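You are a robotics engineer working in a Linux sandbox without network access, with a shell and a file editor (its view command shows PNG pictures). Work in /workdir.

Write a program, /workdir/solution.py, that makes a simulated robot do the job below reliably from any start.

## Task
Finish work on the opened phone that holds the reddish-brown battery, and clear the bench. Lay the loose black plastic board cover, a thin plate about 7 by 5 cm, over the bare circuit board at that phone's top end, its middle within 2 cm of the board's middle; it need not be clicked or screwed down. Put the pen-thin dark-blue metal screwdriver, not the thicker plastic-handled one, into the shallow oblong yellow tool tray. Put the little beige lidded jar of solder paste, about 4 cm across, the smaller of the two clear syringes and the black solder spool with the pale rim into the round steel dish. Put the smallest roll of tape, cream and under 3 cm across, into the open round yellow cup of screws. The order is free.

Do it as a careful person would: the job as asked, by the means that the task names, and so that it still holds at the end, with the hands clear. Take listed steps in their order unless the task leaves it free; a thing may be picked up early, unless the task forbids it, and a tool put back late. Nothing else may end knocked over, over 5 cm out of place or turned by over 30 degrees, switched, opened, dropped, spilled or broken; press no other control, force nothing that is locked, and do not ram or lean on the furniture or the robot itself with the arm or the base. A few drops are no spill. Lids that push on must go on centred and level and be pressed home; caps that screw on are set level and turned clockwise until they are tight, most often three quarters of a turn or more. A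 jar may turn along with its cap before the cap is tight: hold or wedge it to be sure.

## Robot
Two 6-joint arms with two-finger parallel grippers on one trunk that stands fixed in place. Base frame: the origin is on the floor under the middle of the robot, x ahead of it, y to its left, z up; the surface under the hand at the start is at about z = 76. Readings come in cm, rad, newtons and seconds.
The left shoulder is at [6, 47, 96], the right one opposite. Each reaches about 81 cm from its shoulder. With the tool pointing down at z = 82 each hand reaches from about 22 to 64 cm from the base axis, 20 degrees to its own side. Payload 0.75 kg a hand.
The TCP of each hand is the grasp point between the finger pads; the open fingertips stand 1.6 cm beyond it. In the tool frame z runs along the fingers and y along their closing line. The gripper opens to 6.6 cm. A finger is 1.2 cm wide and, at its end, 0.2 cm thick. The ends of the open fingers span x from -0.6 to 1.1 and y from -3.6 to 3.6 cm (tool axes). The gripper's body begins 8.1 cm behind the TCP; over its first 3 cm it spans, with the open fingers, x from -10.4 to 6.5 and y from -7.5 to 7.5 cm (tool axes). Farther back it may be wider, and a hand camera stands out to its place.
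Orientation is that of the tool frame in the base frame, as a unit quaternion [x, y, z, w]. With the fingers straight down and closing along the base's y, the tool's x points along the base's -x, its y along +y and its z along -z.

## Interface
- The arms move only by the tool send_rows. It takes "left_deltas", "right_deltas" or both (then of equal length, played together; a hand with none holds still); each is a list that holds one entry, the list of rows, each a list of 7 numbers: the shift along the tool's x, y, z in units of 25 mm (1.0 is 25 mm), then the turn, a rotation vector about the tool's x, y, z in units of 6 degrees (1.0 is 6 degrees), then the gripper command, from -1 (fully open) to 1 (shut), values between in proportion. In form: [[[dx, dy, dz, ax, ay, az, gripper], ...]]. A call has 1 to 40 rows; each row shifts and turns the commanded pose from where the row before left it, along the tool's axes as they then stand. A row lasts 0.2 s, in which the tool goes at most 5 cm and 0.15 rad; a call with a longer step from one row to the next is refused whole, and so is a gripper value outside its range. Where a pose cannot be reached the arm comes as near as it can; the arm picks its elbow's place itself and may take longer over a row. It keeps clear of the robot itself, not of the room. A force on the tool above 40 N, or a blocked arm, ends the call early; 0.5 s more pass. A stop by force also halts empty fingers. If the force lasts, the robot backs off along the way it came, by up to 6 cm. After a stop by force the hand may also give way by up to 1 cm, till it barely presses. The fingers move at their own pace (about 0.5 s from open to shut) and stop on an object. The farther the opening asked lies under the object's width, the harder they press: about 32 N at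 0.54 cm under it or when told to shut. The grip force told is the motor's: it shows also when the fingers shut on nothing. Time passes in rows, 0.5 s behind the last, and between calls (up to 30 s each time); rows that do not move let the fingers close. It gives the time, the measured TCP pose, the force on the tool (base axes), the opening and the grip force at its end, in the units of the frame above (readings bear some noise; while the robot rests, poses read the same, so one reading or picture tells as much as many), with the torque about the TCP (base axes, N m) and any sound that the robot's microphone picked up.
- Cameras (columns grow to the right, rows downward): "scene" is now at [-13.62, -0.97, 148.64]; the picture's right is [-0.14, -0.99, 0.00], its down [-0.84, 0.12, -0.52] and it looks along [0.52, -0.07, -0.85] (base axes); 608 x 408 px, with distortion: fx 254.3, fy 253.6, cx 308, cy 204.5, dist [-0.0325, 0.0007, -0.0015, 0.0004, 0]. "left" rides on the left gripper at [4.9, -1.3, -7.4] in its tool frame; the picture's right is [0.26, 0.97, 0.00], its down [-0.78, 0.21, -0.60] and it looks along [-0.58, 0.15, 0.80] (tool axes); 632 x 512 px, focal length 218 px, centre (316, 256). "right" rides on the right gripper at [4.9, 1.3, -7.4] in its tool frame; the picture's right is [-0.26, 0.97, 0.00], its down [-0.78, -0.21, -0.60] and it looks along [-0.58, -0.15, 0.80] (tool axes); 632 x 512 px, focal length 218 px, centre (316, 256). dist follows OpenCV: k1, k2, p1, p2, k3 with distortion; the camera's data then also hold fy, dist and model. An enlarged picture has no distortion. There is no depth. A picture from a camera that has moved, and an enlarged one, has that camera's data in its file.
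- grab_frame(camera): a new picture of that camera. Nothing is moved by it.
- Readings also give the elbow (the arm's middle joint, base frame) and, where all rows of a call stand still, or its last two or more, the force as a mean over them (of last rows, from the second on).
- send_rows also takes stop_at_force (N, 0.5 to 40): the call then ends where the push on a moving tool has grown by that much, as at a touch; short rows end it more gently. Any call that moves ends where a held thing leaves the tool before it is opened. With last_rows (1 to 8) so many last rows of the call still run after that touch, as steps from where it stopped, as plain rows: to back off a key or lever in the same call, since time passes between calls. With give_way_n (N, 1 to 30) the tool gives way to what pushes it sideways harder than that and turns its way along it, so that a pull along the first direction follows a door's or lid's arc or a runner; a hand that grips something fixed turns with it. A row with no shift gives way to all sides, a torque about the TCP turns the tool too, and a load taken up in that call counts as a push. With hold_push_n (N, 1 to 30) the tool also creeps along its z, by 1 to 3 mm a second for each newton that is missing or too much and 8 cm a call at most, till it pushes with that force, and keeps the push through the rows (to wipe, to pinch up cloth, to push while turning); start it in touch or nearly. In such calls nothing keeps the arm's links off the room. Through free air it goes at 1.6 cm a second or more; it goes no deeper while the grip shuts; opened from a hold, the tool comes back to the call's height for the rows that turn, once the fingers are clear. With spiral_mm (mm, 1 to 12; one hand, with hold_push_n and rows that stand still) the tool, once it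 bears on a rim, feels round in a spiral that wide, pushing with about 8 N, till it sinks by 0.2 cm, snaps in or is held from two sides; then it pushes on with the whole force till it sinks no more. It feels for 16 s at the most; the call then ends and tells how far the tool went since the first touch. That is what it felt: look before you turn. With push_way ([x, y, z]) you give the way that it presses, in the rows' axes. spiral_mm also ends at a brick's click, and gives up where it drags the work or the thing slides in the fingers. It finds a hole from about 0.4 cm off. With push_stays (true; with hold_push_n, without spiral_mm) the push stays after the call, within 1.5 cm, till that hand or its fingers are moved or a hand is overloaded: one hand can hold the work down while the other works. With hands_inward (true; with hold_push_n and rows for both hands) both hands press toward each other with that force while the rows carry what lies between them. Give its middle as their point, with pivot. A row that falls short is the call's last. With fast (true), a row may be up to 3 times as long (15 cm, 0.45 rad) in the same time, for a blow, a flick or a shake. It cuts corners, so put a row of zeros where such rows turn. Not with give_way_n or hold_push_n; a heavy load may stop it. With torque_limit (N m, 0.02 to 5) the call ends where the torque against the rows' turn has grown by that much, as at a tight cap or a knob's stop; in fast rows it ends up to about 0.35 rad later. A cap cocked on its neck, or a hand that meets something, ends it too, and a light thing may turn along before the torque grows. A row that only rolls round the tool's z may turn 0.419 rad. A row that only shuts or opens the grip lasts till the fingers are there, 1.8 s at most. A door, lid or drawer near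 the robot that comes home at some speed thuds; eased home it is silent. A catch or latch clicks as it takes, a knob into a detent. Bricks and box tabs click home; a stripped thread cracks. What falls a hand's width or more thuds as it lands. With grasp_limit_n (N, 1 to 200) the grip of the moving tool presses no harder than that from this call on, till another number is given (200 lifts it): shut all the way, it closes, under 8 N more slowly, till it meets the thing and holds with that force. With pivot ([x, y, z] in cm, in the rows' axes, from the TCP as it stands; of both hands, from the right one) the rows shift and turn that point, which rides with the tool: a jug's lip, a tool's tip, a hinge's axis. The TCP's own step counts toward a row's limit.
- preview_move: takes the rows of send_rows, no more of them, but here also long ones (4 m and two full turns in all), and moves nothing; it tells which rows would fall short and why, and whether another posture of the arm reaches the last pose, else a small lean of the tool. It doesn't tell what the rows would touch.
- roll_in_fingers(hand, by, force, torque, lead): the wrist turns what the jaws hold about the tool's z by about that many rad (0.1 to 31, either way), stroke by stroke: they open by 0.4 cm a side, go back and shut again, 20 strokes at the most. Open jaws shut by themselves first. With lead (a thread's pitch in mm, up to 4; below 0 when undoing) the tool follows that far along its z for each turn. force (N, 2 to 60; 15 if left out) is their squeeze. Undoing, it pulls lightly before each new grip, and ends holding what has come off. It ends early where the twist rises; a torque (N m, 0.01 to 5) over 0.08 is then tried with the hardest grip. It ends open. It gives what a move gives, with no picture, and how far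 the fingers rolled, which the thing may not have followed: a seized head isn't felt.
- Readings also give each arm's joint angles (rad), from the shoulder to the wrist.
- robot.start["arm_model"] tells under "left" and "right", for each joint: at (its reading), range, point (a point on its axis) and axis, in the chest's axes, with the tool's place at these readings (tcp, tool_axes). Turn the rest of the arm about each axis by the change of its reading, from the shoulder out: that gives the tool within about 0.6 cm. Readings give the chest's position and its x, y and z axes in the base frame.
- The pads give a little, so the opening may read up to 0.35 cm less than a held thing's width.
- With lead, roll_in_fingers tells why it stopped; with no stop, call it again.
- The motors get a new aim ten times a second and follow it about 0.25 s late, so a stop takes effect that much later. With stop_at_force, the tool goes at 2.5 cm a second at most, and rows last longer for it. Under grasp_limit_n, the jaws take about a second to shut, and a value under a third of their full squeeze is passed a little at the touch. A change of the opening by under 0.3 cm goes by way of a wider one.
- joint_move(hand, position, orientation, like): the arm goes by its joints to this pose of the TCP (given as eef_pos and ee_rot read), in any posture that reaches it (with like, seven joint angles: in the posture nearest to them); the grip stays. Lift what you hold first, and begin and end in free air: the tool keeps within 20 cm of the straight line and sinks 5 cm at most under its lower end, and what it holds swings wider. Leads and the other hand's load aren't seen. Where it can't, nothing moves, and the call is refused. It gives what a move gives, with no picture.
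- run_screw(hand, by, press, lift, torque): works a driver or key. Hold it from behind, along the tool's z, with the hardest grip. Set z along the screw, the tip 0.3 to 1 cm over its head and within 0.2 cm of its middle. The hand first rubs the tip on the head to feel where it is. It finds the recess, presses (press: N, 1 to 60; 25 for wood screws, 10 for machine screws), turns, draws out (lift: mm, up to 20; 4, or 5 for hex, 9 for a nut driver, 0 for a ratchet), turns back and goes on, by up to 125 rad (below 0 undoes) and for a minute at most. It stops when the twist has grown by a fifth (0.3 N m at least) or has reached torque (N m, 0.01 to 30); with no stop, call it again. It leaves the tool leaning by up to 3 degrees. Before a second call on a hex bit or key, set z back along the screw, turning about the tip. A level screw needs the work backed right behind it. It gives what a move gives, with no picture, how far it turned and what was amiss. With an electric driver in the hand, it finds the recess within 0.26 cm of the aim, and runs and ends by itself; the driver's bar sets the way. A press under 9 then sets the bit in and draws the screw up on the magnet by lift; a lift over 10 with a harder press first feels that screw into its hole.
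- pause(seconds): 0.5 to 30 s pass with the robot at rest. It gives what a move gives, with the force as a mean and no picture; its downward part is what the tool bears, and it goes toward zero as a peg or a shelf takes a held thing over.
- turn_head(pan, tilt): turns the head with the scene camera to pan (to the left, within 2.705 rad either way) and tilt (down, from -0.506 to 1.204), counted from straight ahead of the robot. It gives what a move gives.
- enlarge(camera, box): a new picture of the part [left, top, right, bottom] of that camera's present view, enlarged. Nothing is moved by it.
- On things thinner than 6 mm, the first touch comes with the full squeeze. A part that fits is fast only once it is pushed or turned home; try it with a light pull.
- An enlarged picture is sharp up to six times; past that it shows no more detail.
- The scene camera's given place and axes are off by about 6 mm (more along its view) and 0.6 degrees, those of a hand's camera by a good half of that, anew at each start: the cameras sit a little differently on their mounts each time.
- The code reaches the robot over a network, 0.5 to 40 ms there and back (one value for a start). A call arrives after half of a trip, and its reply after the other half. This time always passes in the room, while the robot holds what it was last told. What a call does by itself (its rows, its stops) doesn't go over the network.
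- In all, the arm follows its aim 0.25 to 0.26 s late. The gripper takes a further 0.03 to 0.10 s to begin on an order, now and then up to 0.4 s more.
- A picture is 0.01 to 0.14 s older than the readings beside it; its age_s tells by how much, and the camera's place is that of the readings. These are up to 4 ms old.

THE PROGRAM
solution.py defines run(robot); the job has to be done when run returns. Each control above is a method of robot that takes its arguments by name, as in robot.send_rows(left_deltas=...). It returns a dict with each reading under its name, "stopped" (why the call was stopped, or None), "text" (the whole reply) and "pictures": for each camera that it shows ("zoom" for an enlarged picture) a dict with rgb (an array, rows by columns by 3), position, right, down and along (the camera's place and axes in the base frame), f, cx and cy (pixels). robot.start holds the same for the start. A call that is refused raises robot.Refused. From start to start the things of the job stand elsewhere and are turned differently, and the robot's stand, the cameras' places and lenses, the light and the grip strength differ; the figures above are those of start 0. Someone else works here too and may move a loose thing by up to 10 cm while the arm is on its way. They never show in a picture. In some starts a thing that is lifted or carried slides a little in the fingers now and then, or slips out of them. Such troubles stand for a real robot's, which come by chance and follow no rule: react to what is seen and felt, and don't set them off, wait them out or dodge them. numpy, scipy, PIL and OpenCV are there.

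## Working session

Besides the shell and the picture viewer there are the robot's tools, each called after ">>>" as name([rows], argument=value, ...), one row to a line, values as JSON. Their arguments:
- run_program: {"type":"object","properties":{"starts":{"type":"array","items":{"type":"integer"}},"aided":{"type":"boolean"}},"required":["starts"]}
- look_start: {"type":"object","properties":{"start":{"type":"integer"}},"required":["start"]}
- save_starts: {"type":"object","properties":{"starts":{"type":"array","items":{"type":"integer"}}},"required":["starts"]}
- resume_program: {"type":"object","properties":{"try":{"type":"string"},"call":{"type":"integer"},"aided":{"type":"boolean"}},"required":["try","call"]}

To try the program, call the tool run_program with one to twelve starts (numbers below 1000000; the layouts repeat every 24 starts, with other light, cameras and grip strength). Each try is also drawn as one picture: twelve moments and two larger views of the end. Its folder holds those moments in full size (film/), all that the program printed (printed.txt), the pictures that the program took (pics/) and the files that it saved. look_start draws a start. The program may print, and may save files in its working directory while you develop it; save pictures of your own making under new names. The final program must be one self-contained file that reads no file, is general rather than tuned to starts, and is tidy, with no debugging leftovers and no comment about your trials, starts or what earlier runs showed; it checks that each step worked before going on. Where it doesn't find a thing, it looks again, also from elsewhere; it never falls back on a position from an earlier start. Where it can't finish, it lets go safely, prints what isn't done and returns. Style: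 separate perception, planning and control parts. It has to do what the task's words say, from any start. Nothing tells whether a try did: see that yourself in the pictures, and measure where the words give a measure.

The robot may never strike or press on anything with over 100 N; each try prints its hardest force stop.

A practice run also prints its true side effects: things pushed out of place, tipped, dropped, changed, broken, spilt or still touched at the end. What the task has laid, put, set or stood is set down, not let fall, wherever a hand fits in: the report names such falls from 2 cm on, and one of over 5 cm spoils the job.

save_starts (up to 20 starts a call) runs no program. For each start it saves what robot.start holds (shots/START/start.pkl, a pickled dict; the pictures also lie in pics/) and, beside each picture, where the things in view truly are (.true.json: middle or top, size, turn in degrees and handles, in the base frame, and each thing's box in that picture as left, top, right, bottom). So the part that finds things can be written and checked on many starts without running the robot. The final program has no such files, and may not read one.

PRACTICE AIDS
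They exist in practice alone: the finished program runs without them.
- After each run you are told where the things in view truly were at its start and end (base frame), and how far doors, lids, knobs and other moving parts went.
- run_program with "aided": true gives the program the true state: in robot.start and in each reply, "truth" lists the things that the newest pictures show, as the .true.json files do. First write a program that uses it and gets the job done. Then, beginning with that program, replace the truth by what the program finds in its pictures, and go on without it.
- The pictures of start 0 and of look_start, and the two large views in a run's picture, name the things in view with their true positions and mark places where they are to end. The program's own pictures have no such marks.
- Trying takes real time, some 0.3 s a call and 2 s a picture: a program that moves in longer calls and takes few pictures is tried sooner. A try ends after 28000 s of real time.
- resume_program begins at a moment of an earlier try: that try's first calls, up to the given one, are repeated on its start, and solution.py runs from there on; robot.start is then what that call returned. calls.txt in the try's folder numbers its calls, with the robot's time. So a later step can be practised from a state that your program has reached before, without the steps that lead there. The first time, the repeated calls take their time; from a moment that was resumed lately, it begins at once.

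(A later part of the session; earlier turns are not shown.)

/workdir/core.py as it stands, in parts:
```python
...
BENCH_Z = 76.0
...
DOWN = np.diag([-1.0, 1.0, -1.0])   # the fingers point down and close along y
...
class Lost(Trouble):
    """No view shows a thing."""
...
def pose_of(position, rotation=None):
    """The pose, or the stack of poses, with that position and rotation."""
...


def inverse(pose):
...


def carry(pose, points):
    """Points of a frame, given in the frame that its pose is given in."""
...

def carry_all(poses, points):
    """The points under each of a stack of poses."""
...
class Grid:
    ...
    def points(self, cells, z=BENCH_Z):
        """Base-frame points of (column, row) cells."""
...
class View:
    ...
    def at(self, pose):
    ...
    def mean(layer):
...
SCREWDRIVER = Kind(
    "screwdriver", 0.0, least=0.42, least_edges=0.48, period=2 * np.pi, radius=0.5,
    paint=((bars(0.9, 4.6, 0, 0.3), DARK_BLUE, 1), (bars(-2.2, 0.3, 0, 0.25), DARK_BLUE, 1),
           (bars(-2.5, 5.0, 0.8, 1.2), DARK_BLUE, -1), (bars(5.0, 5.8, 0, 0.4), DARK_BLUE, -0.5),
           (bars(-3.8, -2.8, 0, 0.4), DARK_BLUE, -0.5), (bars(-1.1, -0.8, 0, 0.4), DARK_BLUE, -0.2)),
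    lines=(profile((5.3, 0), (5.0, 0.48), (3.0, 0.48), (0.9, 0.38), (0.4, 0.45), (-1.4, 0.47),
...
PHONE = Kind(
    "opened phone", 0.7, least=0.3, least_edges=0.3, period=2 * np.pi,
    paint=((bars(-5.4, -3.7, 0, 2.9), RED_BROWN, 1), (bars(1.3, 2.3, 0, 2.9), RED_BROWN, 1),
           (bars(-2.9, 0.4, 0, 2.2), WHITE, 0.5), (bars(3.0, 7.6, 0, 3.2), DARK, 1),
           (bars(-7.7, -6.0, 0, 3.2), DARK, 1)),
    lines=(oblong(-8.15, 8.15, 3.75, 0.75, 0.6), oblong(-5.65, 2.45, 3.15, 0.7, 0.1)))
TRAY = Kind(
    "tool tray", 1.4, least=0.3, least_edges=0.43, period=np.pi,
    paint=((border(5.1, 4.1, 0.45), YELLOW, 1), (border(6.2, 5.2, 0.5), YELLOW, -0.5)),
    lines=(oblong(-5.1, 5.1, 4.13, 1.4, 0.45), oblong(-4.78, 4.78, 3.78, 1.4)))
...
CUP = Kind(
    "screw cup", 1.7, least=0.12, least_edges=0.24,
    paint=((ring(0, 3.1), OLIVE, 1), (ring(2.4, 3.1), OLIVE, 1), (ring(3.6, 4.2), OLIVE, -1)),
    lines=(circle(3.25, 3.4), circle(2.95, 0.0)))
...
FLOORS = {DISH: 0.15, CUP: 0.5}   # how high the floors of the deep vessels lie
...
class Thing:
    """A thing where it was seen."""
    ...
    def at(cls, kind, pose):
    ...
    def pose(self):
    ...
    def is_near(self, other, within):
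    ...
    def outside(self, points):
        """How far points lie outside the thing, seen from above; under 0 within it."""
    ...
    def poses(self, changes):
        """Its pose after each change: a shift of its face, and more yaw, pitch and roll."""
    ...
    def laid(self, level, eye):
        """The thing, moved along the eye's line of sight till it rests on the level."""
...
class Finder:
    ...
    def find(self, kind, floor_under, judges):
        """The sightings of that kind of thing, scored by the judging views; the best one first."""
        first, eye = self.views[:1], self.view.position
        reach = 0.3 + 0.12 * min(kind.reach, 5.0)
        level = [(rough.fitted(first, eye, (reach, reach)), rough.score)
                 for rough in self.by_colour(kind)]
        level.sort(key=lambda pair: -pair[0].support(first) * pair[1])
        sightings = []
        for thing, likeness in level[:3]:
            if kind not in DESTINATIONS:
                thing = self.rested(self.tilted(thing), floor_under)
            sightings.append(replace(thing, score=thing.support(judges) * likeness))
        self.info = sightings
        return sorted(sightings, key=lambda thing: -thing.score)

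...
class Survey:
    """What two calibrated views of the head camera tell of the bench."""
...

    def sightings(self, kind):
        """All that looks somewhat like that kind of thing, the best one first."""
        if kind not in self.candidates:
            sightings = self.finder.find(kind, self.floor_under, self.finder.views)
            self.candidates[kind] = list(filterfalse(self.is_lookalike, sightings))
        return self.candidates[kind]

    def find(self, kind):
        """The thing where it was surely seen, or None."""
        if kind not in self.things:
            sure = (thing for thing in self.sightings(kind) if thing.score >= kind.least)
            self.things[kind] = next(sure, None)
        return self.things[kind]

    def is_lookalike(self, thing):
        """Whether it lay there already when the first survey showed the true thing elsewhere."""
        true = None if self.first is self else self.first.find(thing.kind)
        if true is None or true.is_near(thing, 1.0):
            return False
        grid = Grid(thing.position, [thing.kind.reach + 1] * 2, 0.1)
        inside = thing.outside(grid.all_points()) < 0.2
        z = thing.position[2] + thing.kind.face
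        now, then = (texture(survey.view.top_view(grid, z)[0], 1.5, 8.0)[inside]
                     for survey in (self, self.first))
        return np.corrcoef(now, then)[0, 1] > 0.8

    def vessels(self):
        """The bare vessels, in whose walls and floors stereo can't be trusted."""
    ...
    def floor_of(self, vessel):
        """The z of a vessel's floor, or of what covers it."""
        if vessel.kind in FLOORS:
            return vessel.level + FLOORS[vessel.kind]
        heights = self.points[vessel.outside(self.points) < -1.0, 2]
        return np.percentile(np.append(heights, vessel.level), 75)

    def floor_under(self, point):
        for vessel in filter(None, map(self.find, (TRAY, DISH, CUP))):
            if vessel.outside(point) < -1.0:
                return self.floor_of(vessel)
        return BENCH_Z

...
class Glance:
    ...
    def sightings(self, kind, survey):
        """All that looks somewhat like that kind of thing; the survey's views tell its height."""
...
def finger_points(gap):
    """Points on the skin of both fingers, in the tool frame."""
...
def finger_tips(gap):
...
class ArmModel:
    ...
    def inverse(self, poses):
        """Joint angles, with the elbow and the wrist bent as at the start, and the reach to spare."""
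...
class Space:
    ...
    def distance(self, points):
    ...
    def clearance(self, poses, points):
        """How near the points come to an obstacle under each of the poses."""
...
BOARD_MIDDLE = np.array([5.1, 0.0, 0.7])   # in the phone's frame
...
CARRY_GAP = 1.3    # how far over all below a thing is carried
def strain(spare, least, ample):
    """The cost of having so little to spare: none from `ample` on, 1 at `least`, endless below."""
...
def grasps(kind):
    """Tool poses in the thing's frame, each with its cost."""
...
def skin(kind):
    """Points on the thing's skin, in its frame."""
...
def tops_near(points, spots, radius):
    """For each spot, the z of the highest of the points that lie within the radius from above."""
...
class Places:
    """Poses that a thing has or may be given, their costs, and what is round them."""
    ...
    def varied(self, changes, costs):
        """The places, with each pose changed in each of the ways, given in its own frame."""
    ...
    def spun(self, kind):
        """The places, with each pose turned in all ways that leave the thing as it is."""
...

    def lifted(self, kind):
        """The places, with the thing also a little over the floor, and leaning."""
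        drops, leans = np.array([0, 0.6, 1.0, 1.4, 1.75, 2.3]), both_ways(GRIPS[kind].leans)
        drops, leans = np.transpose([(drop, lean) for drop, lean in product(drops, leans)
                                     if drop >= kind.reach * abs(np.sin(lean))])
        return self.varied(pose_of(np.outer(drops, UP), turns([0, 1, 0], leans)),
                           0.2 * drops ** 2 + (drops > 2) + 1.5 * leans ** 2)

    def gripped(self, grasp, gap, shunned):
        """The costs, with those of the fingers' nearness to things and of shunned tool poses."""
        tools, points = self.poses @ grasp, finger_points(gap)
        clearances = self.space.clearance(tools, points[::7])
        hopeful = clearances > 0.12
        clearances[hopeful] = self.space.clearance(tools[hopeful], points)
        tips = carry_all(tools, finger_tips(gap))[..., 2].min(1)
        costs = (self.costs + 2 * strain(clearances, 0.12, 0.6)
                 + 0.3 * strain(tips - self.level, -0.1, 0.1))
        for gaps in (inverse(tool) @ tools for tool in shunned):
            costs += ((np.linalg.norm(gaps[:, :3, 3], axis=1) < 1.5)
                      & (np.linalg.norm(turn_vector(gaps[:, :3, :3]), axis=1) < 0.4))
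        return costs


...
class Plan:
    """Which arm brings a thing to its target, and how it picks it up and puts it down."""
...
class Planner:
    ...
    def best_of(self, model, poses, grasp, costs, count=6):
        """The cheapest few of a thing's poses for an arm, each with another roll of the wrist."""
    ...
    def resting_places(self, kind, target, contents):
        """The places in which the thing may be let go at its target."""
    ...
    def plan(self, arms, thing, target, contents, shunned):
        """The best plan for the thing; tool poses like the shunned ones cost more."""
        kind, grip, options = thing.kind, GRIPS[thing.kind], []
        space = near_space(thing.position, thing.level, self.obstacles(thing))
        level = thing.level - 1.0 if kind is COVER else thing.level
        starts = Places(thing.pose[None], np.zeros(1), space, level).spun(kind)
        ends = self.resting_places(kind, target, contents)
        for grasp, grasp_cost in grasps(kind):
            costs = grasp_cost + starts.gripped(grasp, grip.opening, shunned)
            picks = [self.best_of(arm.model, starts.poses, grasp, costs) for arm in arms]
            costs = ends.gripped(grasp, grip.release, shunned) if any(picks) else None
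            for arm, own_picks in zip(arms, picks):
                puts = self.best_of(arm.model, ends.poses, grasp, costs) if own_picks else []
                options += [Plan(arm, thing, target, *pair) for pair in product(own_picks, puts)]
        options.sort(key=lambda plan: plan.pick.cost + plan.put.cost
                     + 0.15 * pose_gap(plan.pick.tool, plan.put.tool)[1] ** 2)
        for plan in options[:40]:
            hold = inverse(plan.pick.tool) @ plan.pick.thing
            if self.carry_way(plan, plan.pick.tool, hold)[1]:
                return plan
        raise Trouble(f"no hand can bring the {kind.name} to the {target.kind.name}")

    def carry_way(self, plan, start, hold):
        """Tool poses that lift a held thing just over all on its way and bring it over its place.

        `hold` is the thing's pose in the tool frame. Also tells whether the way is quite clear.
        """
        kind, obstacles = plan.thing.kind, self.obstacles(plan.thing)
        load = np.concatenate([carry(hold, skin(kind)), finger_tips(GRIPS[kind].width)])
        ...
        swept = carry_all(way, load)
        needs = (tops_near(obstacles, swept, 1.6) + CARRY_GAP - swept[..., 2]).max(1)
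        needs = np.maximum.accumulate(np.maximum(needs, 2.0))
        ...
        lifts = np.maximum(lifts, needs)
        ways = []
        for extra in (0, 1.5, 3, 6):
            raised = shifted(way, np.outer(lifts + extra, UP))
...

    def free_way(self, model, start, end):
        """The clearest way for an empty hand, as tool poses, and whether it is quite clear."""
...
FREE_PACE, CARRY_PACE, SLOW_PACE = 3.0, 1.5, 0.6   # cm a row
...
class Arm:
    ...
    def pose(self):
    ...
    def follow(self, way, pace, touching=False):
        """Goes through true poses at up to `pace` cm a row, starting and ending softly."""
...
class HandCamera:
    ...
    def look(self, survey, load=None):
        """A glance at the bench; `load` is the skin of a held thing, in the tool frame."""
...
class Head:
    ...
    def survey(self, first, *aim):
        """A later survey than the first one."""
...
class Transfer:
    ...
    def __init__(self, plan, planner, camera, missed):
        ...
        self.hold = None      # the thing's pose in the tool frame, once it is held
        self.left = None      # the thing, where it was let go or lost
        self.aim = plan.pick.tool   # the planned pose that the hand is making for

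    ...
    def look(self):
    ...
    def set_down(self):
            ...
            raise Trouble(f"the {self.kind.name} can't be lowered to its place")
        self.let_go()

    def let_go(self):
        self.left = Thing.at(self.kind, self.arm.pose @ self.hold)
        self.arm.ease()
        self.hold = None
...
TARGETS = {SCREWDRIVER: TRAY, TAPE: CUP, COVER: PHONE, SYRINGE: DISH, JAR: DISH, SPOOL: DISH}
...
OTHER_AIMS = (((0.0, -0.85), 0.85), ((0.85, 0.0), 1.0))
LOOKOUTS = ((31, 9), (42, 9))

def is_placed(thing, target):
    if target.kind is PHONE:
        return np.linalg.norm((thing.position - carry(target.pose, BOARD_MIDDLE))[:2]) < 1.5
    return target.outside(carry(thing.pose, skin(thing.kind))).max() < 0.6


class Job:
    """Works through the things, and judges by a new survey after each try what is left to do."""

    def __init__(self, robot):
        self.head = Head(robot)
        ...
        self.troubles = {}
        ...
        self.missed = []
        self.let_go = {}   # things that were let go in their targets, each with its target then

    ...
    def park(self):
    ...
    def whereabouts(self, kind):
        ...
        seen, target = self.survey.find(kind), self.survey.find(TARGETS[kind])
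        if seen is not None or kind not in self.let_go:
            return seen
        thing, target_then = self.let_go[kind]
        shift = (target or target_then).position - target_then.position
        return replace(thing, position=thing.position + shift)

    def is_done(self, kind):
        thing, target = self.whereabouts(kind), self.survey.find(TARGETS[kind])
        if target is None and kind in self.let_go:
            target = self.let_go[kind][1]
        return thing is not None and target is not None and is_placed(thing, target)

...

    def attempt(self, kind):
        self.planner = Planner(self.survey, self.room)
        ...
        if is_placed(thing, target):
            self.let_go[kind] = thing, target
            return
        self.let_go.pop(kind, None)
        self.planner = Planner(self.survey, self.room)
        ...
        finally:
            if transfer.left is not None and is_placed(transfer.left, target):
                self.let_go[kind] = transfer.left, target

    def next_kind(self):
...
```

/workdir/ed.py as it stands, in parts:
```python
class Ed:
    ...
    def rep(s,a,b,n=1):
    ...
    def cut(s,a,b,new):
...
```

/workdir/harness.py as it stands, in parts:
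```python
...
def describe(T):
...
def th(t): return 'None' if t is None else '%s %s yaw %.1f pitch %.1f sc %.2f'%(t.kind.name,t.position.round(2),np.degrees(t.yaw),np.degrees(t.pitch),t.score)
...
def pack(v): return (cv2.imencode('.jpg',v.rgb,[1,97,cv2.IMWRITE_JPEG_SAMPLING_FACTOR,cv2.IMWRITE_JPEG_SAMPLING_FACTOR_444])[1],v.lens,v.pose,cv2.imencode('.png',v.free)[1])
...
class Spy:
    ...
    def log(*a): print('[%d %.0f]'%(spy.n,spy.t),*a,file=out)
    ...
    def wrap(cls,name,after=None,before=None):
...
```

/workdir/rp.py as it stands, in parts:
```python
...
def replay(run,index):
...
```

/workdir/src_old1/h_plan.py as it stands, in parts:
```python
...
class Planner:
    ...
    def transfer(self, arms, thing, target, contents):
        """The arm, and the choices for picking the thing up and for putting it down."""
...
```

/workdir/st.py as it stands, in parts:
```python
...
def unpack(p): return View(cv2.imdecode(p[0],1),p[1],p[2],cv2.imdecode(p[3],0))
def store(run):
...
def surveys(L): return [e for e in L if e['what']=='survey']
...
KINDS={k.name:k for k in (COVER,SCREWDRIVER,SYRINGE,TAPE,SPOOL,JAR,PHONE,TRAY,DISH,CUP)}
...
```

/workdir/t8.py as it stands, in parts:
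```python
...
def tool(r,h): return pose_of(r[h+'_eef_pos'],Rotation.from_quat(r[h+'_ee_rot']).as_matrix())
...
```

```bash
cd /workdir && cat src/i_control.py harness.py rp.py st.py build.py ed.py
```

```text
# ======================================================================================
# Control: the arms and the cameras
# ======================================================================================

FREE_PACE, CARRY_PACE, SLOW_PACE = 3.0, 1.5, 0.6   # cm a row
# About how far a command must lead each joint to make it turn against its friction.
FRICTION = np.array([2.5, 19.0, 6.0, 2.5, 3.5, 3.0]) / 1000
# Turns of the joints that are too small to be worth making.
NEGLIGIBLE = np.array([0.8, 0.8, 0.8, 1.6, 1.6, 3.2]) / 1000
# How much of what a joint lacks after a move is learnt; an elbow near straight scatters widely.
LEARNING = np.array([0.4, 0.4, 0.15, 0.4, 0.4, 0.4])


def paced(way, pace):
    """Poses along a way, one for each row, at up to `pace` cm (or 0.04 rad for each) a row."""
    gaps = [pose_gap(here, there) for here, there in zip(way[:-1], way[1:])]
    marks = np.cumsum([0] + [max(distance, angle / 0.04, 1e-6) for distance, angle in gaps])
    poses, done = [], 0.0
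    while done < marks[-1]:
        done += min(pace, 0.5 + done, 0.15 + 0.5 * (marks[-1] - done))
        index = min(np.searchsorted(marks, done), len(way) - 1)
        part = min((done - marks[index - 1]) / (marks[index] - marks[index - 1]), 1)
        poses.append(between(way[index - 1], way[index], part))
    return np.array(poses)


def call(robot, control, **arguments):
    """The reply of one of the robot's controls."""
    try:
        return getattr(robot, control)(**arguments)
    except robot.Refused as refusal:
        raise Trouble(f"{control} was refused: {refusal}") from refusal


class Arm:
    """Moves one arm to true poses, in spite of the give and the friction in its joints.

    `nominal` is the arm as its readings have it, `model` the arm as its camera has found it.
    `bias` and `friction` are learnt from where each move in free air leaves the joints.
    """

    def __init__(self, robot, name):
        start = robot.start
        self.robot, self.name, self.reply = robot, name, start
        chest = pose_of(start["chest position"], np.transpose(start["chest axes"]))
        self.nominal = self.model = ArmModel(start["arm_model"][name], chest)
        self.bias, self.friction = np.zeros(6), FRICTION
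        self.grip, self.force = -1.0, 200
        self.command = None

    def reading(self, name):
        return self.reply[f"{self.name}_{name}"]

    @property
    def read_pose(self):
        rotation = Rotation.from_quat(self.reading("ee_rot")).as_matrix()
        return pose_of(self.reading("eef_pos"), rotation)

    @property
    def joints(self):
        return self.nominal.inverse(self.read_pose)[0]

    @property
    def pose(self):
        return self.model.forward(self.joints)[0]

    @property
    def gap(self):
        return self.reading("finger_gap")

    def command_for(self, joints, ways=0):
        """The command that brings the joints to these angles when they come turning these ways."""
        reach = np.linalg.norm((self.nominal.forward(joints)[2] - self.nominal.shoulder)[:2])
        sag = self.bias + [0, -0.00054 * reach, -0.006, 0, 0, 0]
        return self.nominal.forward(joints + sag + ways * self.friction)[0]

    def take_up_command(self):
        """Gives the arm a known command, which leaves it where it stands."""
        goal = self.command_for(self.joints)
        self.reply = call(self.robot, "joint_move", hand=self.name, position=goal[:3, 3].tolist(),
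                          orientation=Rotation.from_matrix(goal[:3, :3]).as_quat().tolist(),
                          like=list(self.reading("joint angles")))
        self.command = goal

    def send(self, commands):
        """Runs a row for each commanded pose, and more rows where they lie far apart."""
        if self.command is None:
            self.take_up_command()
        poses = lines_through(self.command, *commands, stride=3.5)[1:]
        for part in np.array_split(poses, (len(poses) - 1) // 40 + 1):
            steps = np.linalg.inv([self.command, *part[:-1]]) @ part
            rows = np.column_stack([steps[:, :3, 3] / 2.5,
                                    np.degrees(turn_vector(steps[:, :3, :3])) / 6,
                                    np.full(len(steps), self.grip)])
            self.reply = call(self.robot, "send_rows", grasp_limit_n=self.force,
                              **{f"{self.name}_deltas": [rows.tolist()]})
            self.command = None if self.reply["stopped"] else part[-1]
            if self.reply["stopped"]:
                raise Trouble(f"the {self.name} arm stopped: {self.reply['stopped']}")

    def follow(self, way, pace, touching=False):
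        """Goes through true poses at up to `pace` cm a row, starting and ending softly."""
        aims, spare = self.model.inverse(paced(way, pace))
        if spare.min() < 0.05 or self.model.play(aims).min() < 0:
            raise Trouble(f"the {self.name} hand's way is out of reach")
        held, ways, commands = self.joints, np.zeros(6), []
        for aim in aims:
            turning = np.abs(aim - held) > NEGLIGIBLE
            ways = np.where(turning, np.sign(aim - held), ways)
            if not commands:   # the friction is taken up before the hand sets off
                commands.append(self.command_for(held, ways))
            held = np.where(turning, aim, held)
            commands.append(self.command_for(held, ways))
        self.send(commands)
        if not touching:
            lack = LEARNING * np.abs(ways) * np.clip(held - self.joints, -0.01, 0.01)
            self.bias = self.bias + lack
            self.friction = np.clip(self.friction + ways * lack, 0.3 * FRICTION, 3 * FRICTION)

    def move(self, *goals, pace=1.0, touching=False):
        self.follow(lines_through(self.pose, *goals, stride=0.5), pace, touching)

    def is_at(self, goal, within):
        distance, angle = pose_gap(self.pose, goal)
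        return distance < within and angle < 0.1 * within

    def line_up(self, goal):
        """Brings the hand straight over the goal, at the height that it has."""
        over = shifted(goal, (self.pose[2, 3] - goal[2, 3]) * UP)
        for _ in range(2):
            if not self.is_at(over, 0.25):
                self.move(over)
        if not self.is_at(over, 0.8):
            raise Trouble(f"the {self.name} hand does not get to its goal")

    def lower(self, goal):
        """Goes down to the goal or till it touches; gives how far over the goal it has stayed.

        The last bit is felt out in steps, by which the friction is neither eased nor reversed.
        """
        def height():
            return self.pose[2, 3] - goal[2, 3]

        self.line_up(goal)
        learnt = self.bias, self.friction
        self.move(shifted(goal, 0.8 * UP), pace=SLOW_PACE)
        if height() > 1.6:
            self.bias, self.friction = learnt
        for _ in range(4):
            before, step = height(), min(height(), 0.45)
            if step > 0.08:
                self.send([shifted(self.command, -part * step * UP) for part in (0.6, 1)])
            if before - height() < step / 3:
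                break
        return height()

    def ease(self):
        """Takes the strain off the joints, so that the hand stays put when its load changes."""
        self.send([self.command_for(self.joints)])

    def set_gap(self, gap, force=200):
        if self.command is None:
            self.take_up_command()
        self.grip, self.force = float(np.clip(1 - 2 * gap / WIDEST_GAP, -1, 1)), force
        self.send([self.command] * 2)


class HandCamera:
    """Looks through a hand's camera, and so learns where the arm truly is."""

    def __init__(self, robot, arm):
        self.robot, self.arm = robot, arm
        given = View.of(robot.start["pictures"][arm.name]).pose
        self.mount = self.given_mount = inverse(arm.read_pose) @ given
        self.fixes = []   # joint readings, each with the tool's true pose

    def take(self):
        name = self.arm.name
        return View.of(call(self.robot, "grab_frame", camera=name)["pictures"][name])

    def calibrate(self):
        views, gaps = [], []
        for gap in (WIDEST_GAP, 4.6, 2.2):
            self.arm.set_gap(gap)
            views.append(self.take().at(self.given_mount))
            gaps.append(self.arm.gap)
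        self.mount = calibrate_hand_camera(views, gaps)

    def look(self, survey, load=None):
        """A glance at the bench; `load` is the skin of a held thing, in the tool frame."""
        arm, view = self.arm, self.take()
        joints = arm.nominal.inverse(view.pose @ inverse(self.given_mount))[0]
        masked = without_fingers(view.at(self.mount), arm.gap)
        if load is not None:
            masked = masked.without(load)
        expected = masked.at(arm.model.forward(joints)[0] @ self.mount)
        known = len(self.fixes) >= 2
        view = register(expected, survey, True) if known else None
        view = view or register(expected, survey, False)
        if view is not None and (not known or pose_gap(view.pose, expected.pose)[0] < 2.0):
            self.fixes = self.fixes[-11:] + [(joints, view.pose @ inverse(self.mount))]
            arm.model = arm.nominal.fitted(*map(np.array, zip(*self.fixes)))
        elif not known:
            raise Trouble(f"the {arm.name} hand's view does not match the bench")
        return Glance(masked.at(arm.model.forward(joints)[0] @ self.mount))


class Head:
    """Takes enlarged pictures from several pans, whose parallax gives depth."""

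    def __init__(self, robot):
        self.robot, self.error = robot, None

    def view(self, pan, tilt, area=None):
        """A sharp view of the points of an area, or of all that the camera shows."""
        call(self.robot, "turn_head", pan=pan, tilt=tilt)
        whole = View.of(call(self.robot, "grab_frame", camera="scene")["pictures"]["scene"])
        low, high = bounds = np.array([(0, 0), whole.free.shape[::-1]])
        if area is not None:
            pixels = np.clip(whole.project(area), *bounds)
            low, high = pixels.min(0), pixels.max(0)
        size, tiles = (high - low) / 2, []
        for cell in np.ndindex(2, 2):
            box = np.clip([low + size * cell - 3, low + size * cell + size + 3], *bounds)
            box = np.rint(box).astype(int).ravel().tolist()
            tiles.append(call(self.robot, "enlarge", camera="scene", box=box)["pictures"]["zoom"])
        return View.mosaic([View.of(tile) for tile in tiles])

    def bench_pair(self, pans=(0.55, -0.55), tilt=0.93):
        area = [[x, y, BENCH_Z] for x in (22, 65) for y in (-30, 30)]
        return [self.view(pan, tilt, area) for pan in pans]

    def first_look(self):
        """The points of the room and a survey of the bench; the camera is calibrated by both."""
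        views = [self.view(pan, 0.62) for pan in (0.75, 0.0, -0.75)]
        pairs = [self.bench_pair(), views[:2], views[1:]]
        self.error = calibrate_head(pairs)
        bench, *room = [[view.nudged(self.error) for view in pair] for pair in pairs]
        points = np.concatenate([room_points(*pair) for pair in room])
        return without_strays(points, 1.0, 40), Survey(*bench)

    def survey(self, first, *aim):
        """A later survey than the first one."""
        return Survey(*[view.nudged(self.error) for view in self.bench_pair(*aim)], first)


"""dev harness: logging round core.py"""
import sys, time, pickle, os, traceback, importlib.util
import numpy as np, cv2
np.set_printoptions(precision=2,suppress=True,linewidth=200)
def load():
    spec=importlib.util.spec_from_file_location('core','/workdir/core.py'); C=importlib.util.module_from_spec(spec); sys.modules['core']=C; spec.loader.exec_module(C); return C
def describe(T):
    z=T[:3,2]; return '%s tilt %.1f->%d xh %.1f'%(T[:3,3].round(2),np.degrees(np.arccos(np.clip(-z[2],-1,1))),np.degrees(np.arctan2(z[1],z[0])),np.degrees(np.arctan2(T[1,0],T[0,0])))
def th(t): return 'None' if t is None else '%s %s yaw %.1f pitch %.1f sc %.2f'%(t.kind.name,t.position.round(2),np.degrees(t.yaw),np.degrees(t.pitch),t.score)
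def pack(v): return (cv2.imencode('.jpg',v.rgb,[1,97,cv2.IMWRITE_JPEG_SAMPLING_FACTOR,cv2.IMWRITE_JPEG_SAMPLING_FACTOR_444])[1],v.lens,v.pose,cv2.imencode('.png',v.free)[1])
NAMES={'board cover','opened phone','solder paste jar','steel dish','precision screwdriver','tool tray','solder spool','small tape roll','screw cup','small syringe'}
TRUE={n:n for n in NAMES}; TRUE['screwdriver']='precision screwdriver'
MID={'board cover':[0,0,.1],'screwdriver':[0,0,0],'small syringe':[0.8,0,0],'small tape roll':[0,0,.55],'solder spool':[0,0,1.15],'solder paste jar':[0,0,1.45]}
class Spy:
    def __init__(s,robot,log): s._r=robot; s._log=log; s.n=0; s.t=0; s.truth={}; s.start=robot.start; s.Refused=robot.Refused
    def __getattr__(s,name):
        f=getattr(s._r,name)
        def call(**k):
            s.n+=1
            try: r=f(**k)
            except s._r.Refused as e: s._log('REFUSED',name,e); raise
            s.t=r.get('t',s.t)
            for t in r.get('truth') or []:
                if 'centre' in t: s.truth[t['name']]=(s.n,t)
            if r.get('stopped'): s._log('STOPPED',name,r['stopped'])
            for line in r.get('text','').splitlines():
                if 'sound' in line.lower() or 'hear' in line.lower(): s._log('SOUND',line[:200])
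            return r
        return call
def instrument(C,robot):
    out=open('log.txt','w',buffering=1); store=open('store.pkl','wb')
    def log(*a): print('[%d %.0f]'%(spy.n,spy.t),*a,file=out)
    def keep(**k): pickle.dump(dict(k,n=spy.n),store); store.flush()
    spy=Spy(robot,log); state={'survey':0}
    def wrap(cls,name,after=None,before=None):
        f=getattr(cls,name)
        def g(*a,**k):
            if before: before(*a,**k)
            t=time.process_time()
            try: r=f(*a,**k)
            except C.Trouble as e: log('TROUBLE in',name,':',e); raise
            if after: after(r,time.process_time()-t,*a,**k)
            return r
        setattr(cls,name,g)
    def follow(r,t,arm,way,*a,**k):
        g=np.asarray(way)[-1]; p=arm.pose
        log('  move',arm.name,describe(g),'off',(p[:3,3]-g[:3,3]).round(2),np.degrees(C.turn_vector(p[:3,:3]@g[:3,:3].T)).round(1),'F',arm.reading('ft_force'),'gap',arm.gap)
        keep(what='move',hand=arm.name,cmd=arm.nominal.inverse(arm.command)[0],q=arm.joints,q0=state['q0'],aim=arm.model.inverse(g)[0],bias=arm.bias,fr=arm.friction,touch=a[1:] and a[1],F=arm.reading('ft_force'))
    wrap(C.Arm,'follow',follow,lambda arm,*a,**k:state.update(q0=arm.joints))
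    wrap(C.HandCamera,'calibrate',lambda r,t,c:log('mount',c.arm.name,(c.mount-c.given_mount)[:3,3],'%.1fs'%t))
    wrap(C.Arm,'set_gap',lambda r,t,arm,*a,**k:log('  grip',arm.name,a,'->',arm.gap,arm.reading('gripper_force'),describe(arm.pose),'F',arm.reading('ft_force')))
    def looked(r,t,cam,survey,load=None):
        arm=cam.arm; fixed=bool(cam.fixes) and cam.fixes[-1] is not state.get(arm.name); state[arm.name]=cam.fixes[-1]
        res=C.pose_gap(cam.fixes[-1][1],arm.model.forward(cam.fixes[-1][0])[0]); jump=C.pose_gap(state['before'],arm.pose)
        log('  look',arm.name,'' if fixed else 'PREDICTED',getattr(C.register,'info',None),'jump %.2f %.1f res %.2f %.1f'%(jump[0],np.degrees(jump[1]),res[0],np.degrees(res[1])),'at',describe(arm.pose),'%.1fs'%t)
        T={k:v[1] for k,v in spy.truth.items() if v[0]==spy.n}; tf=state.get('transfer'); hold=None if tf is None else tf.hold
        if hold is not None and TRUE[tf.kind.name] in T:
            x=T[TRUE[tf.kind.name]]; log('  inhand true',C.carry(C.inverse(arm.pose),x['centre']).round(2),'expected',C.carry(hold,MID[tf.kind.name]).round(2),x.get('yaw'),x.get('tilt'))
        keep(what='look',hand=arm.name,view=pack(r.whole),free=cv2.imencode('.png',r.view.free)[1],ok=fixed,gap=arm.gap,mount=cam.mount,tool=arm.pose,survey=state['survey'],truth=T,hold=hold,kind=tf and tf.kind.name)
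    wrap(C.HandCamera,'look',looked,lambda cam,*a,**k:state.update(before=cam.arm.pose))
    wrap(C.Transfer,'run',None,lambda tf:state.update(transfer=tf))
    wrap(C.Job,'attempt',None,lambda j,k:log('ATTEMPT',k.name,j.tries[k],rss()))
    wrap(C.Job,'report',lambda r,t,j:(log('TRIES',[v for v in j.tries.values()],[(k.name,str(v)) for k,v in j.troubles.items()]),print([v for v in j.tries.values()])))
    def tr(t):
        c=[(v[0],v[1]['centre'],v[1].get('yaw'),v[1].get('tilt')) for k,v in spy.truth.items() if t is not None and k.split()[-1]==t.kind.name.split()[-1] and k in NAMES]
        return c or ''
    def seen(tag):
        def after(r,t,gl,a,*b,**k):
            log('  '+tag,th(r),'| from',th(a) if hasattr(a,'kind') else a.name,tr(r),'%.1fs'%t)
            if r is not None: keep(what='seen',tag=tag,kind=r.kind.name,position=r.position,yaw=r.yaw,pitch=r.pitch,score=r.score)
            elif hasattr(a,'kind'): keep(what='seen',tag='missed',kind=a.kind.name,position=a.position,yaw=a.yaw,pitch=a.pitch,score=0)
        return after
    for n in ('confirm','find','find_near','held'):
        if hasattr(C.Glance,n): wrap(C.Glance,n,seen(n))
    def surveyed(r,t,sv,left,right,*a):
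        state['survey']+=1; keep(what='survey',views=[pack(left),pack(right)],index=state['survey'],truth={k:v[1] for k,v in spy.truth.items() if v[0]>=spy.n-12}); log('SURVEY',state['survey'],'gain',sv.gain,'%.1fs'%t)
    wrap(C.Survey,'__init__',surveyed)
    f0=C.Survey.find
    def find(sv,kind):
        new=kind not in sv.things; r=f0(sv,kind)
        if new: log('  found'+('' if sv is not sv.first else '1'),th(r) if r else kind.name+' NONE',[round(float(x.score),2) for x in getattr(sv.finder,'info',[])])
        return r
    C.Survey.find=find
    wrap(C.Head,'first_look',lambda r,t,h:(keep(what='room',points=r[0].astype(np.float16)),log('head error',h.error.round(4),len(r[0]),'%.1fs'%t)))
    def planned(r,t,pl,*a):
        log('PLAN',r.thing.kind.name,r.arm.name,'costs %.2f %.2f'%(r.pick.cost,r.put.cost),'pick',describe(r.pick.tool),'put',describe(r.put.tool),r.put.thing[:3,3]-r.target.position,'%.1fs'%t)
    wrap(C.Planner,'plan',planned)
    if os.path.exists('/workdir/slip.txt'):
        prob,most=map(float,open('/workdir/slip.txt').read().split()); C.MOST_TRIES=int(most)
        rng=np.random.default_rng(int(1e4*abs(robot.start['left_eef_pos'][0])+1e2*abs(robot.start['right_eef_pos'][1]))); done=set(); bo=C.Transfer.bring_over
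        def bring_over(tf,way):
            if tf.kind in done or rng.random()>prob: done.add(tf.kind); return bo(tf,way)
            done.add(tf.kind); i=int(rng.uniform(0.2,0.9)*len(way)); arm=tf.arm
            arm.follow(way[:3],C.CARRY_PACE,True); arm.follow(way[2:i+1],C.CARRY_PACE); tf.aim=tf.plan.put.tool
            log('FORCED SLIP',tf.kind.name,i,len(way),(arm.pose@tf.hold)[:3,3]); arm.set_gap(min(tf.grip.width+1.5,6.6))
            arm.follow(way[i:i+3],C.CARRY_PACE) if way[i+1,2,3]>=way[i,2,3]-0.3 else None
            raise C.Trouble('forced slip')
        C.Transfer.bring_over=bring_over
    pickle.dump({k:v for k,v in robot.start.items()},open('start.pkl','wb'))
    C.dev_log=log
    return spy
def run(robot,entry=None):
    C=load(); spy=instrument(C,robot); t=time.time()
    try: (entry or (lambda C,r:C.run(r)))(C,spy)
    except Exception: C.dev_log(traceback.format_exc()); print(traceback.format_exc()[-600:])
    C.dev_log('END real %.0f cpu %.0f'%(time.time()-t,time.process_time()))
"""replay helpers: planner on a stored survey"""
from st import *
from harness import describe, th
class Rb: pass
def replay(run,index):
    L,s=store(run); rb=Rb(); rb.start=s; arms=[Arm(rb,h) for h in HANDS]
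    S=surveys(L); first=Survey(*[unpack(v) for v in S[0]['views']])
    sv=first if index==1 else Survey(*[unpack(v) for v in S[index-1]['views']],first)
    room=[e for e in L if e['what']=='room'][0]['points'].astype(float)
    n=S[index-1]['n']
    for arm in arms:
        F=[e for e in L if e['what']=='look' and e['hand']==arm.name and e['n']<n]
    return L,arms,sv,Planner(sv,room)
from t1 import *
import glob
def unpack(p): return View(cv2.imdecode(p[0],1),p[1],p[2],cv2.imdecode(p[3],0))
def store(run):
    d=glob.glob(f'/workdir/runs/{run}*')[0]; f=open(d+'/store.pkl','rb'); L=[]
    while True:
        try: L.append(pickle.load(f))
        except (EOFError,pickle.UnpicklingError): break
    return L,pickle.load(open(d+'/start.pkl','rb'))
def show(im,g=.7): return (255*(im/255.)**g).astype(np.uint8)[...,::-1].copy()
def surveys(L): return [e for e in L if e['what']=='survey']
def top(e,c=(41,4),h=(19,25),step=0.05,z=76.5):
    return show(unpack(e['views'][0]).top_view(Grid(c,h,step),z)[0][::-1,::-1])
KINDS={k.name:k for k in (COVER,SCREWDRIVER,SYRINGE,TAPE,SPOOL,JAR,PHONE,TRAY,DISH,CUP)}
def draw(view,things,centre=None,half=110,scale=3,mask=False):
    im=show(view.rgb)
    if mask: im[view.free==0]//=2
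    if centre is None: o=np.zeros(2); crop=im
    else:
        c=view.project(centre); o=np.rint(c-half); M=np.float32([[1,0,-o[0]],[0,1,-o[1]]]); crop=cv2.warpAffine(im,M,(2*half,2*half))
    crop=cv2.resize(crop,None,fx=scale,fy=scale,interpolation=cv2.INTER_CUBIC)
    for t,col in zip(things,[(0,255,0),(0,0,255),(255,0,255),(255,255,0)]):
        if t is None: continue
        P=view.project(t.outlines(np.zeros((1,5)),view.position)[0])
        for a,b in np.rint(((P-o+.5)*scale-.5)*16).astype(int): cv2.line(crop,tuple(a),tuple(b),col,1,cv2.LINE_AA,4)
    return crop
import glob,sys
src=''.join(open(f).read() for f in sorted(glob.glob('/workdir/src/[a-y]_*.py')))
open('/workdir/core.py','w').write(src)
class Ed:
    def __init__(s,p): s.p='/workdir/src/'+p if '/' not in p else p; s.s=open(s.p).read()
    def rep(s,a,b,n=1):
        assert s.s.count(a)==n,(a,s.s.count(a)); s.s=s.s.replace(a,b); return s
    def cut(s,a,b,new):
        i=s.s.index(a); j=s.s.index(b,i); s.s=s.s[:i]+new+s.s[j:]; return s
    def __enter__(s): return s
    def __exit__(s,t,*a):
        if t is None: open(s.p,'w').write(s.s)
```

```bash
cd /workdir && cat t44.py && cat t39.py && cat t40.py && ls runs | tail -30
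```

```text
"""head and withdraw-glance sightings of fallen things"""
from st import *
from harness import MID
np.set_printoptions(precision=2,suppress=True,linewidth=200,floatmode='fixed')
S=pickle.load(open('set.pkl','rb')); cur=None
def rep(X,name,T,view):
    if not X: return 'NO CAND'
    c=np.array(T['centre']); errs=[np.linalg.norm((view.slide(carry(x.pose,MID[name]),c[2])-c)[:2]) for x in X]; i=int(np.argmin(errs)); x=X[i]
    return 'r%d lat %.2f dz %5.2f tilt %3.0f %3.0f %-16s'%(i,errs[i],carry(x.pose,MID[name])[2]-c[2],np.degrees(x.pitch),np.degrees(x.roll),np.array([y.score for y in X]))
for o in S:
    if not o['fell'] or not any(n in ' '.join(o['fell']) for n in sys.argv[1].split(',')) or not o['run'].startswith(tuple(sys.argv[2:] or ['0'])): continue
    if cur!=o['run']: L,s=store(o['run']); cur=o['run']; first=Survey(*[unpack(v) for v in surveys(L)[0]['views']])
    e=surveys(L)[o['index']-1]; sv=Survey(*[unpack(v) for v in e['views']],first)
    g=[x for x in L if x['what']=='look' and x['n']<e['n']][-1]; v=unpack(g['view']); v=replace(v,free=cv2.imdecode(g['free'],0))
    for name in o['fell']:
        if name not in o['truth']: continue
        k=KINDS[name]; T=o['truth'][name]; t0=time.time(); X=sv.sightings(k); dt=time.time()-t0
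        print(name[-8:],o['run'][-2:],'%2d'%o['index'],'t%3d'%T.get('tilt',0),rep(X,name,T,sv.view),'%.0fs'%dt,'| hand',rep(Glance(v).sightings(k,sv),name,T,v))
from st import *
import re
from harness import TRUE
for run in sys.argv[1:]:
    L,s=store(run); lines=open(glob.glob(f'runs/{run}*')[0]+'/log.txt').read().splitlines()
    for i,l in enumerate(lines):
        m=re.match(r'\[(\d+) .*FORCED SLIP (\D+) (\d+) (\d+) (.*)',l)
        if not m: continue
        n,name=int(m[1]),m[2]; S=[e for e in surveys(L) if e['n']>n]
        if not S: continue
        T=[e['truth'][TRUE[name]] for e in L if e['what'] in('look','survey') and n<e['n']<=S[0]['n'] and TRUE[name] in e['truth']]
        f=[x for x in lines[i:] if 'found '+name in x][:1]
        nxt=[]
        for x in lines[i+1:]:
            if 'ATTEMPT' in x and name not in x and nxt: break
            if 'ATTEMPT' in x and name in x: nxt.append('A')
            if 'TROUBLE in attempt' in x and nxt: nxt.append(x.split(':',1)[1][:45])
        print(run[-2:],S[0]['index'],name[-8:],m[5],'->',T and (T[-1]['centre'],T[-1].get('yaw'),T[-1].get('tilt')),'|',f and re.sub(r'\s+',' ',f[0].split(name)[1])[:48],'|',' '.join(nxt))
from st import *
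from lk import sheet
ims=[]
for a in sys.argv[1:]:
    run,i,x,y=a.split(':'); L,s=store(run); im=top(surveys(L)[int(i)-1],(float(x),float(y)),(7,7),14/320,76.8); cv2.putText(im,a[9:],(5,18),0,0.55,(0,255,255),1); ims.append(im)
sheet(ims,4)
014_start0
014_start15
014_start2
014_start7
015_start40
015_start41
015_start42
015_start43
015_start44
015_start45
015_start46
015_start47
016_start45
017_start45
018_start48
018_start49
018_start50
018_start51
018_start52
018_start53
018_start54
018_start55
019_start56
019_start57
019_start58
019_start59
019_start60
019_start61
019_start62
019_start75
```

```bash
cd /workdir && python3 build.py && cat > t45.py <<'E'
from st import *
np.set_printoptions(precision=2,suppress=True,linewidth=200,floatmode='fixed')
for run in ('018_start50','018_start51','018_start52','018_start53'):
    L,s=store(run); S=surveys(L); first=Survey(*[unpack(v) for v in S[0]['views']]); last=Survey(*[unpack(v) for v in S[-1]['views']],first)
    out=[]
    for sv in (first,last):
        t=sv.find(TRAY); h=sv.points[t.outside(sv.points)<-1.0,2]-76; out.append(np.percentile(h,[10,25,50,60,75,90]))
    x=last.find(SCREWDRIVER); print(run,*out,x.level-76,S[-1]['truth']['precision screwdriver']['centre'])
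E
python3 t45.py
```

```text
Traceback (most recent call last):
  File "/workdir/t45.py", line 8, in <module>
    x=last.find(SCREWDRIVER); print(run,*out,x.level-76,S[-1]['truth']['precision screwdriver']['centre'])
                                                        ~~~~~^^^^^^^^^
KeyError: 'truth'
```

```bash
cd /workdir && sed -i "s/,S\[-1\]\['truth'\]\['precision screwdriver'\]\['centre'\])/)/" t45.py && python3 t45.py
```

```text
018_start50 [0.22 0.50 0.64 0.67 0.72 0.95] [0.42 0.58 0.72 0.92 1.20 1.43] 1.2015666029800514
018_start51 [0.38 0.55 0.64 0.67 0.71 0.80] [0.51 0.68 0.85 1.03 1.36 1.67] 1.3595117407278394
018_start52 [0.55 0.63 0.76 0.79 0.90 1.69] [0.64 0.83 0.99 1.12 1.35 1.56] 1.3508676285370882
018_start53 [0.54 0.64 0.75 0.79 0.88 1.71] [0.56 0.71 0.90 1.05 1.34 1.59] 1.3423958761287338
```

```bash
cd /workdir && cat > e1.py <<'E'
from ed import Ed
with Ed('e_find.py') as e:
    e.cut('''        """The z of a vessel's floor, or of what covers it."""''','    def floor_under','''        """The z of a vessel's floor, or of what covered it when it was first seen."""
        if vessel.kind in FLOORS:
            return vessel.level + FLOORS[vessel.kind]
        if self.first is not self and self.first.find(vessel.kind):
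            return self.first.floor_of(self.first.find(vessel.kind))
        heights = self.points[vessel.outside(self.points) < -1.0, 2]
        return np.percentile(np.append(heights, vessel.level), 75)

''')
    e.rep("        self.info = sightings\n","")
with Ed('h_plan.py') as e:
    e.rep('''    def lifted(self, kind):''','''    def off_centre(self):
        """The places, with the fingers also to one side of the thing, which they then centre."""
        offsets = np.array([0, 0.35, -0.35, 0.6, -0.6, 0.85, -0.85])
        return self.varied(pose_of(np.outer(offsets, [0, 1, 0])), 5 * np.abs(offsets) ** 2.5)

    def lifted(self, kind):''')
    e.cut('    def gripped(self','        for gaps in (inverse','''    def gripped(self, grasp, gap, shunned, may_brush=False):
        """The costs, with those of the fingers' nearness to things and of shunned tool poses."""
        tools, points = self.poses @ grasp, finger_points(gap)
        clearances = self.space.clearance(tools, points[::7])
        hopeful = clearances > 0.12
        clearances[hopeful] = self.space.clearance(tools[hopeful], points)
        nearness = 2 * strain(clearances, 0.12, 0.6)
        if may_brush:
            brushing = self.space.distance(carry_all(tools, points)) < 0.12
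            nearness = np.minimum(nearness, 4 + 30 * brushing.mean(1))
        tips = carry_all(tools, finger_tips(gap))[..., 2].min(1)
        costs = self.costs + nearness + 0.3 * strain(tips - self.level, -0.1, 0.1)
''')
    e.cut('        starts = Places(thing.pose[None]','        options.sort(','''        starts = Places(thing.pose[None], np.zeros(1), space, level).spun(kind).off_centre()
        ends = self.resting_places(kind, target, contents)
        for grasp, grasp_cost in grasps(kind):
            costs = grasp_cost + starts.gripped(grasp, grip.opening, shunned, may_brush=True)
            picks = [self.best_of(arm.model, starts.poses, grasp, costs) for arm in arms]
            costs = ends.gripped(grasp, grip.release, shunned) if any(picks) else None
            for arm, own_picks in zip(arms, picks):
                puts = self.best_of(arm.model, ends.poses, grasp, costs) if own_picks else []
                options += [Plan(arm, thing, target, *pair) for pair in product(own_picks, puts)]
''')
    e.cut('        needs = (tops_near(obstacles','        ways = []\n        for extra','''        levels = way[:, 2, 3]
        lifts = (tops_near(obstacles, swept, 1.6) + CARRY_GAP - swept[..., 2]).max(1)
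        needs = np.maximum.accumulate(levels + np.maximum(lifts, 2.0))
        rows = np.arange(len(way))   # the way climbs early, on a ramp
        ramp = (needs - 0.6 * np.abs(rows - rows[:, None] - 2)).max(1)
        lifts = np.maximum(ramp, needs) - levels
''')
with Ed('j_job.py') as e:
    e.rep('''        self.left = None      # the thing, where it was let go or lost
''','''        self.laid = None      # the thing where it was set down
''')
    e.rep('''        self.let_go()

    def let_go(self):
        self.left = Thing.at(self.kind, self.arm.pose @ self.hold)
''','''        self.laid = Thing.at(self.kind, self.arm.pose @ self.hold)
        self.let_go()

    def let_go(self):
''')
    e.cut('def is_placed','class Job','''def is_placed(thing, target):
    if thing.level > target.level + (3.0 if target.kind is CUP else 2.2):
        return False
    if target.kind is PHONE:
        return np.linalg.norm((thing.position - carry(target.pose, BOARD_MIDDLE))[:2]) < 1.5
    beyond_rim = target.outside(carry(thing.pose, skin(thing.kind))).max()
    return beyond_rim < (0.2 if target.kind is TRAY else 0.6)


''')
    e.rep("self.let_go = {}   # things that were let go in their targets, each with its target then","self.laid = {}   # things that were set down in their targets, each with its target then")
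    e.rep("kind not in self.let_go","kind not in self.laid")
    e.rep("= self.let_go[kind]\n","= self.laid[kind]\n")
    e.rep("kind in self.let_go:","kind in self.laid:")
    e.rep("self.let_go[kind][1]","self.laid[kind][1]")
    e.rep("self.let_go[kind] = thing, target","self.laid[kind] = thing, target")
    e.rep("self.let_go.pop","self.laid.pop")
    e.rep('''            if transfer.left is not None and is_placed(transfer.left, target):
                self.let_go[kind] = transfer.left, target
''','''            if transfer.laid is not None and is_placed(transfer.laid, target):
                self.laid[kind] = transfer.laid, target
''')
    e.cut('    def sightings(self, kind)','    def attempt','''    def sightings(self, kind):
        """What the survey, other views of the head and the hands' cameras show of a thing."""
        yield from self.survey.sightings(kind)
        for aim in OTHER_AIMS:
            yield from self.head.survey(self.survey.first, *aim).sightings(kind)
        for arm, (x, y) in product(self.arms, LOOKOUTS):
            lookout = pose_of((x, y * np.sign(arm.model.shoulder[1]), BENCH_Z + 16), DOWN)
            way, clear = self.planner.free_way(arm.model, arm.pose, lookout)
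            if clear:
                arm.follow(way, FREE_PACE)
                glance = self.cameras[arm].look(self.survey)
                self.park()
                yield from glance.sightings(kind, self.survey)

    def is_credible(self, thing):
        """A sighting that isn't quite sure counts till a close look has failed to confirm it."""
        missed = any(thing.is_near(other, 1.0) for other in self.missed)
        return thing.score >= thing.kind.least * (1 if missed else 0.8)

    def search(self, kind):
        seen = self.survey.find(kind) or next(filter(self.is_credible, self.sightings(kind)), None)
        if seen is None:
            raise Lost(f"the {kind.name} is nowhere to be seen")
        self.survey.things[kind] = seen
        return seen

''')
with Ed('/workdir/harness.py') as e:
    e.rep("view=pack(r.whole)","view=pack(r.view)")
    e.rep("for n in ('confirm','find','find_near','held'):","wrap(C.Glance,'sightings',lambda r,t,gl,k,sv:log('  sightings',[th(x) for x in r]))\n    for n in ('confirm',):")
    e.rep("[round(float(x.score),2) for x in getattr(sv.finder,'info',[])]","[round(float(x.score),2) for x in sv.sightings(kind)]")
    e.rep("    wrap(C.Job,'attempt'","    wrap(C.Job,'search',lambda r,t,j,k:r.score<k.least and log('  UNSURE',th(r)))\n    wrap(C.Job,'attempt'")
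with Ed('/workdir/st.py') as e: e.rep("np.zeros((1,5))","np.zeros((1,6))")
E
python3 e1.py && python3 build.py && grep -n "\.rise\|level_under\|\.snap\|\.whole\|\.left\b" core.py; python3 -m pyflakes core.py 2>&1 | head
cat > t46.py <<'E'
from rp import *
for a in sys.argv[1:]:
    run,i,name=a.split(':'); L,arms,sv,pl=replay(run,int(i)); k=[v for n,v in KINDS.items() if name in n][0]
    t0=time.time(); th0=sv.find(k) or sv.sightings(k)[0]; tg=sv.find(TARGETS[k]); t1=time.time()
    cont=[o for o in (sv.find(o) for o in TARGETS if o is not k) if o and tg.outside(o.position)<0]; t2=time.time()
    try:
        p=pl.plan(arms,th0,tg,cont,[]); w,_=pl.carry_way(p,p.pick.tool,inverse(p.pick.tool)@p.pick.thing)
        print(a,th(th0),'|',p.arm.name,'%.2f %.2f'%(p.pick.cost,p.put.cost),describe(p.pick.tool),'off',(p.pick.thing[:3,3]-th0.position).round(2),'zs',(w[::3,2,3]-76).round(1),'put',p.put.tool[2,3].round(1)-76,'%.0f %.0f %.0fs'%(t1-t0,t2-t1,time.time()-t2))
    except Trouble as e: print(a,e)
E
python3 t46.py 019_start56:2:screwdriver 019_start58:7:syringe 019_start62:9:syringe 019_start60:5:cover 018_start50:1:tape 018_start50:1:jar 018_start50:1:cover 018_start50:1:screwdriver 018_start50:1:syringe
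```

```text
python3.13: No module named pyflakes
019_start56:2:screwdriver screwdriver [40.34 -8.49 76.5 ] yaw 0.0 pitch 0.0 sc 0.60 | right 5.60 0.17 [41.98 -8.85 77.98] tilt 22.3->-62 xh -176.5 off [ 0.   -0.8   0.29] zs [2.  4.6 4.6 4.6 5.6 5.8 7.5 7.6] put 2.5 11 25 7s
019_start58:7:syringe small syringe [35.76 -3.67 76.5 ] yaw 7.3 pitch 0.0 sc 0.58 | right 4.74 2.09 [35.57 -3.34 77.72] tilt 0.0->0 xh 7.3 off [-0.04  0.35  0.  ] zs [1.7 4.3 6.8 6.8 6.8 6.8] put 1.9000000000000057 15 19 5s
019_start62:9:syringe small syringe [41.51 -3.91 76.5 ] yaw -4.9 pitch 0.0 sc 0.46 | right 6.85 1.76 [41.84 -3.94 77.76] tilt 10.0->-4 xh 175.1 off [0. 0. 0.] zs [1.8 4.2 5.8 5.8 6.2 6.8 6.8 6.8 6.8 6.8 6.8 6.8 6.9] put 1.9000000000000057 15 19 4s
019_start60:5:cover board cover [40.28  7.06 76.82] yaw 63.1 pitch 0.0 sc 0.46 | left 2.98 1.21 [40.87  6.89 78.32] tilt 10.0->63 xh -116.9 off [ 0.53 -0.27  0.  ] zs [2.3 4.6 4.6] put 2.700000000000003 11 29 2s
018_start50:1:tape small tape roll [36.3   0.39 76.  ] yaw 0.0 pitch 0.0 sc 0.89 | left 0.32 4.31 [36.11  0.48 78.03] tilt 27.0->-24 xh 156.0 off [0. 0. 0.] zs [2.  4.4 4.6 4.9 6.4 7.8 8.  8.  8.  8. ] put 4.700000000000003 1 17 11s
018_start50:1:jar solder paste jar [26.36 12.   76.  ] yaw 0.0 pitch 0.0 sc 0.65 | left 0.04 4.00 [26.33 11.65 79.35] tilt 0.0->0 xh 84.0 off [0. 0. 0.] zs [3.3 5.4 5.4 6.9 8.1 8.1 8.1] put 3.5 0 16 5s
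018_start50:1:cover board cover [29.87  4.05 76.  ] yaw 90.4 pitch 0.0 sc 0.58 | left 0.78 0.93 [29.87  3.47 77.37] tilt 10.0->90 xh 90.4 off [0. 0. 0.] zs [1.4 4.2 6.2 6.2 6.2 6.2 6.2 6.2] put 2.5999999999999943 5 12 1s
018_start50:1:screwdriver screwdriver [40.42  0.3  76.5 ] yaw 337.6 pitch 0.0 sc 0.63 | right 0.49 0.17 [42.05 -0.6  77.7 ] tilt 10.0->67 xh 157.6 off [0. 0. 0.] zs [1.7 4.2 4.4 4.5 4.5 4.5 4.5 4.5 5.8 7.6 7.6] put 2.4000000000000057 4 8 5s
018_start50:1:syringe small syringe [49.83  0.33 77.51] yaw 2.8 pitch 19.7 sc 0.62 | right 0.35 2.53 [49.74  0.1  78.8 ] tilt 31.3->22 xh -179.2 off [0. 0. 0.] zs [2.8 4.8 5.  5.  5.2 5.3 6.9 7.2 7.2 7.2 7.2 7.2] put 1.9000000000000057 5 8 5s
```

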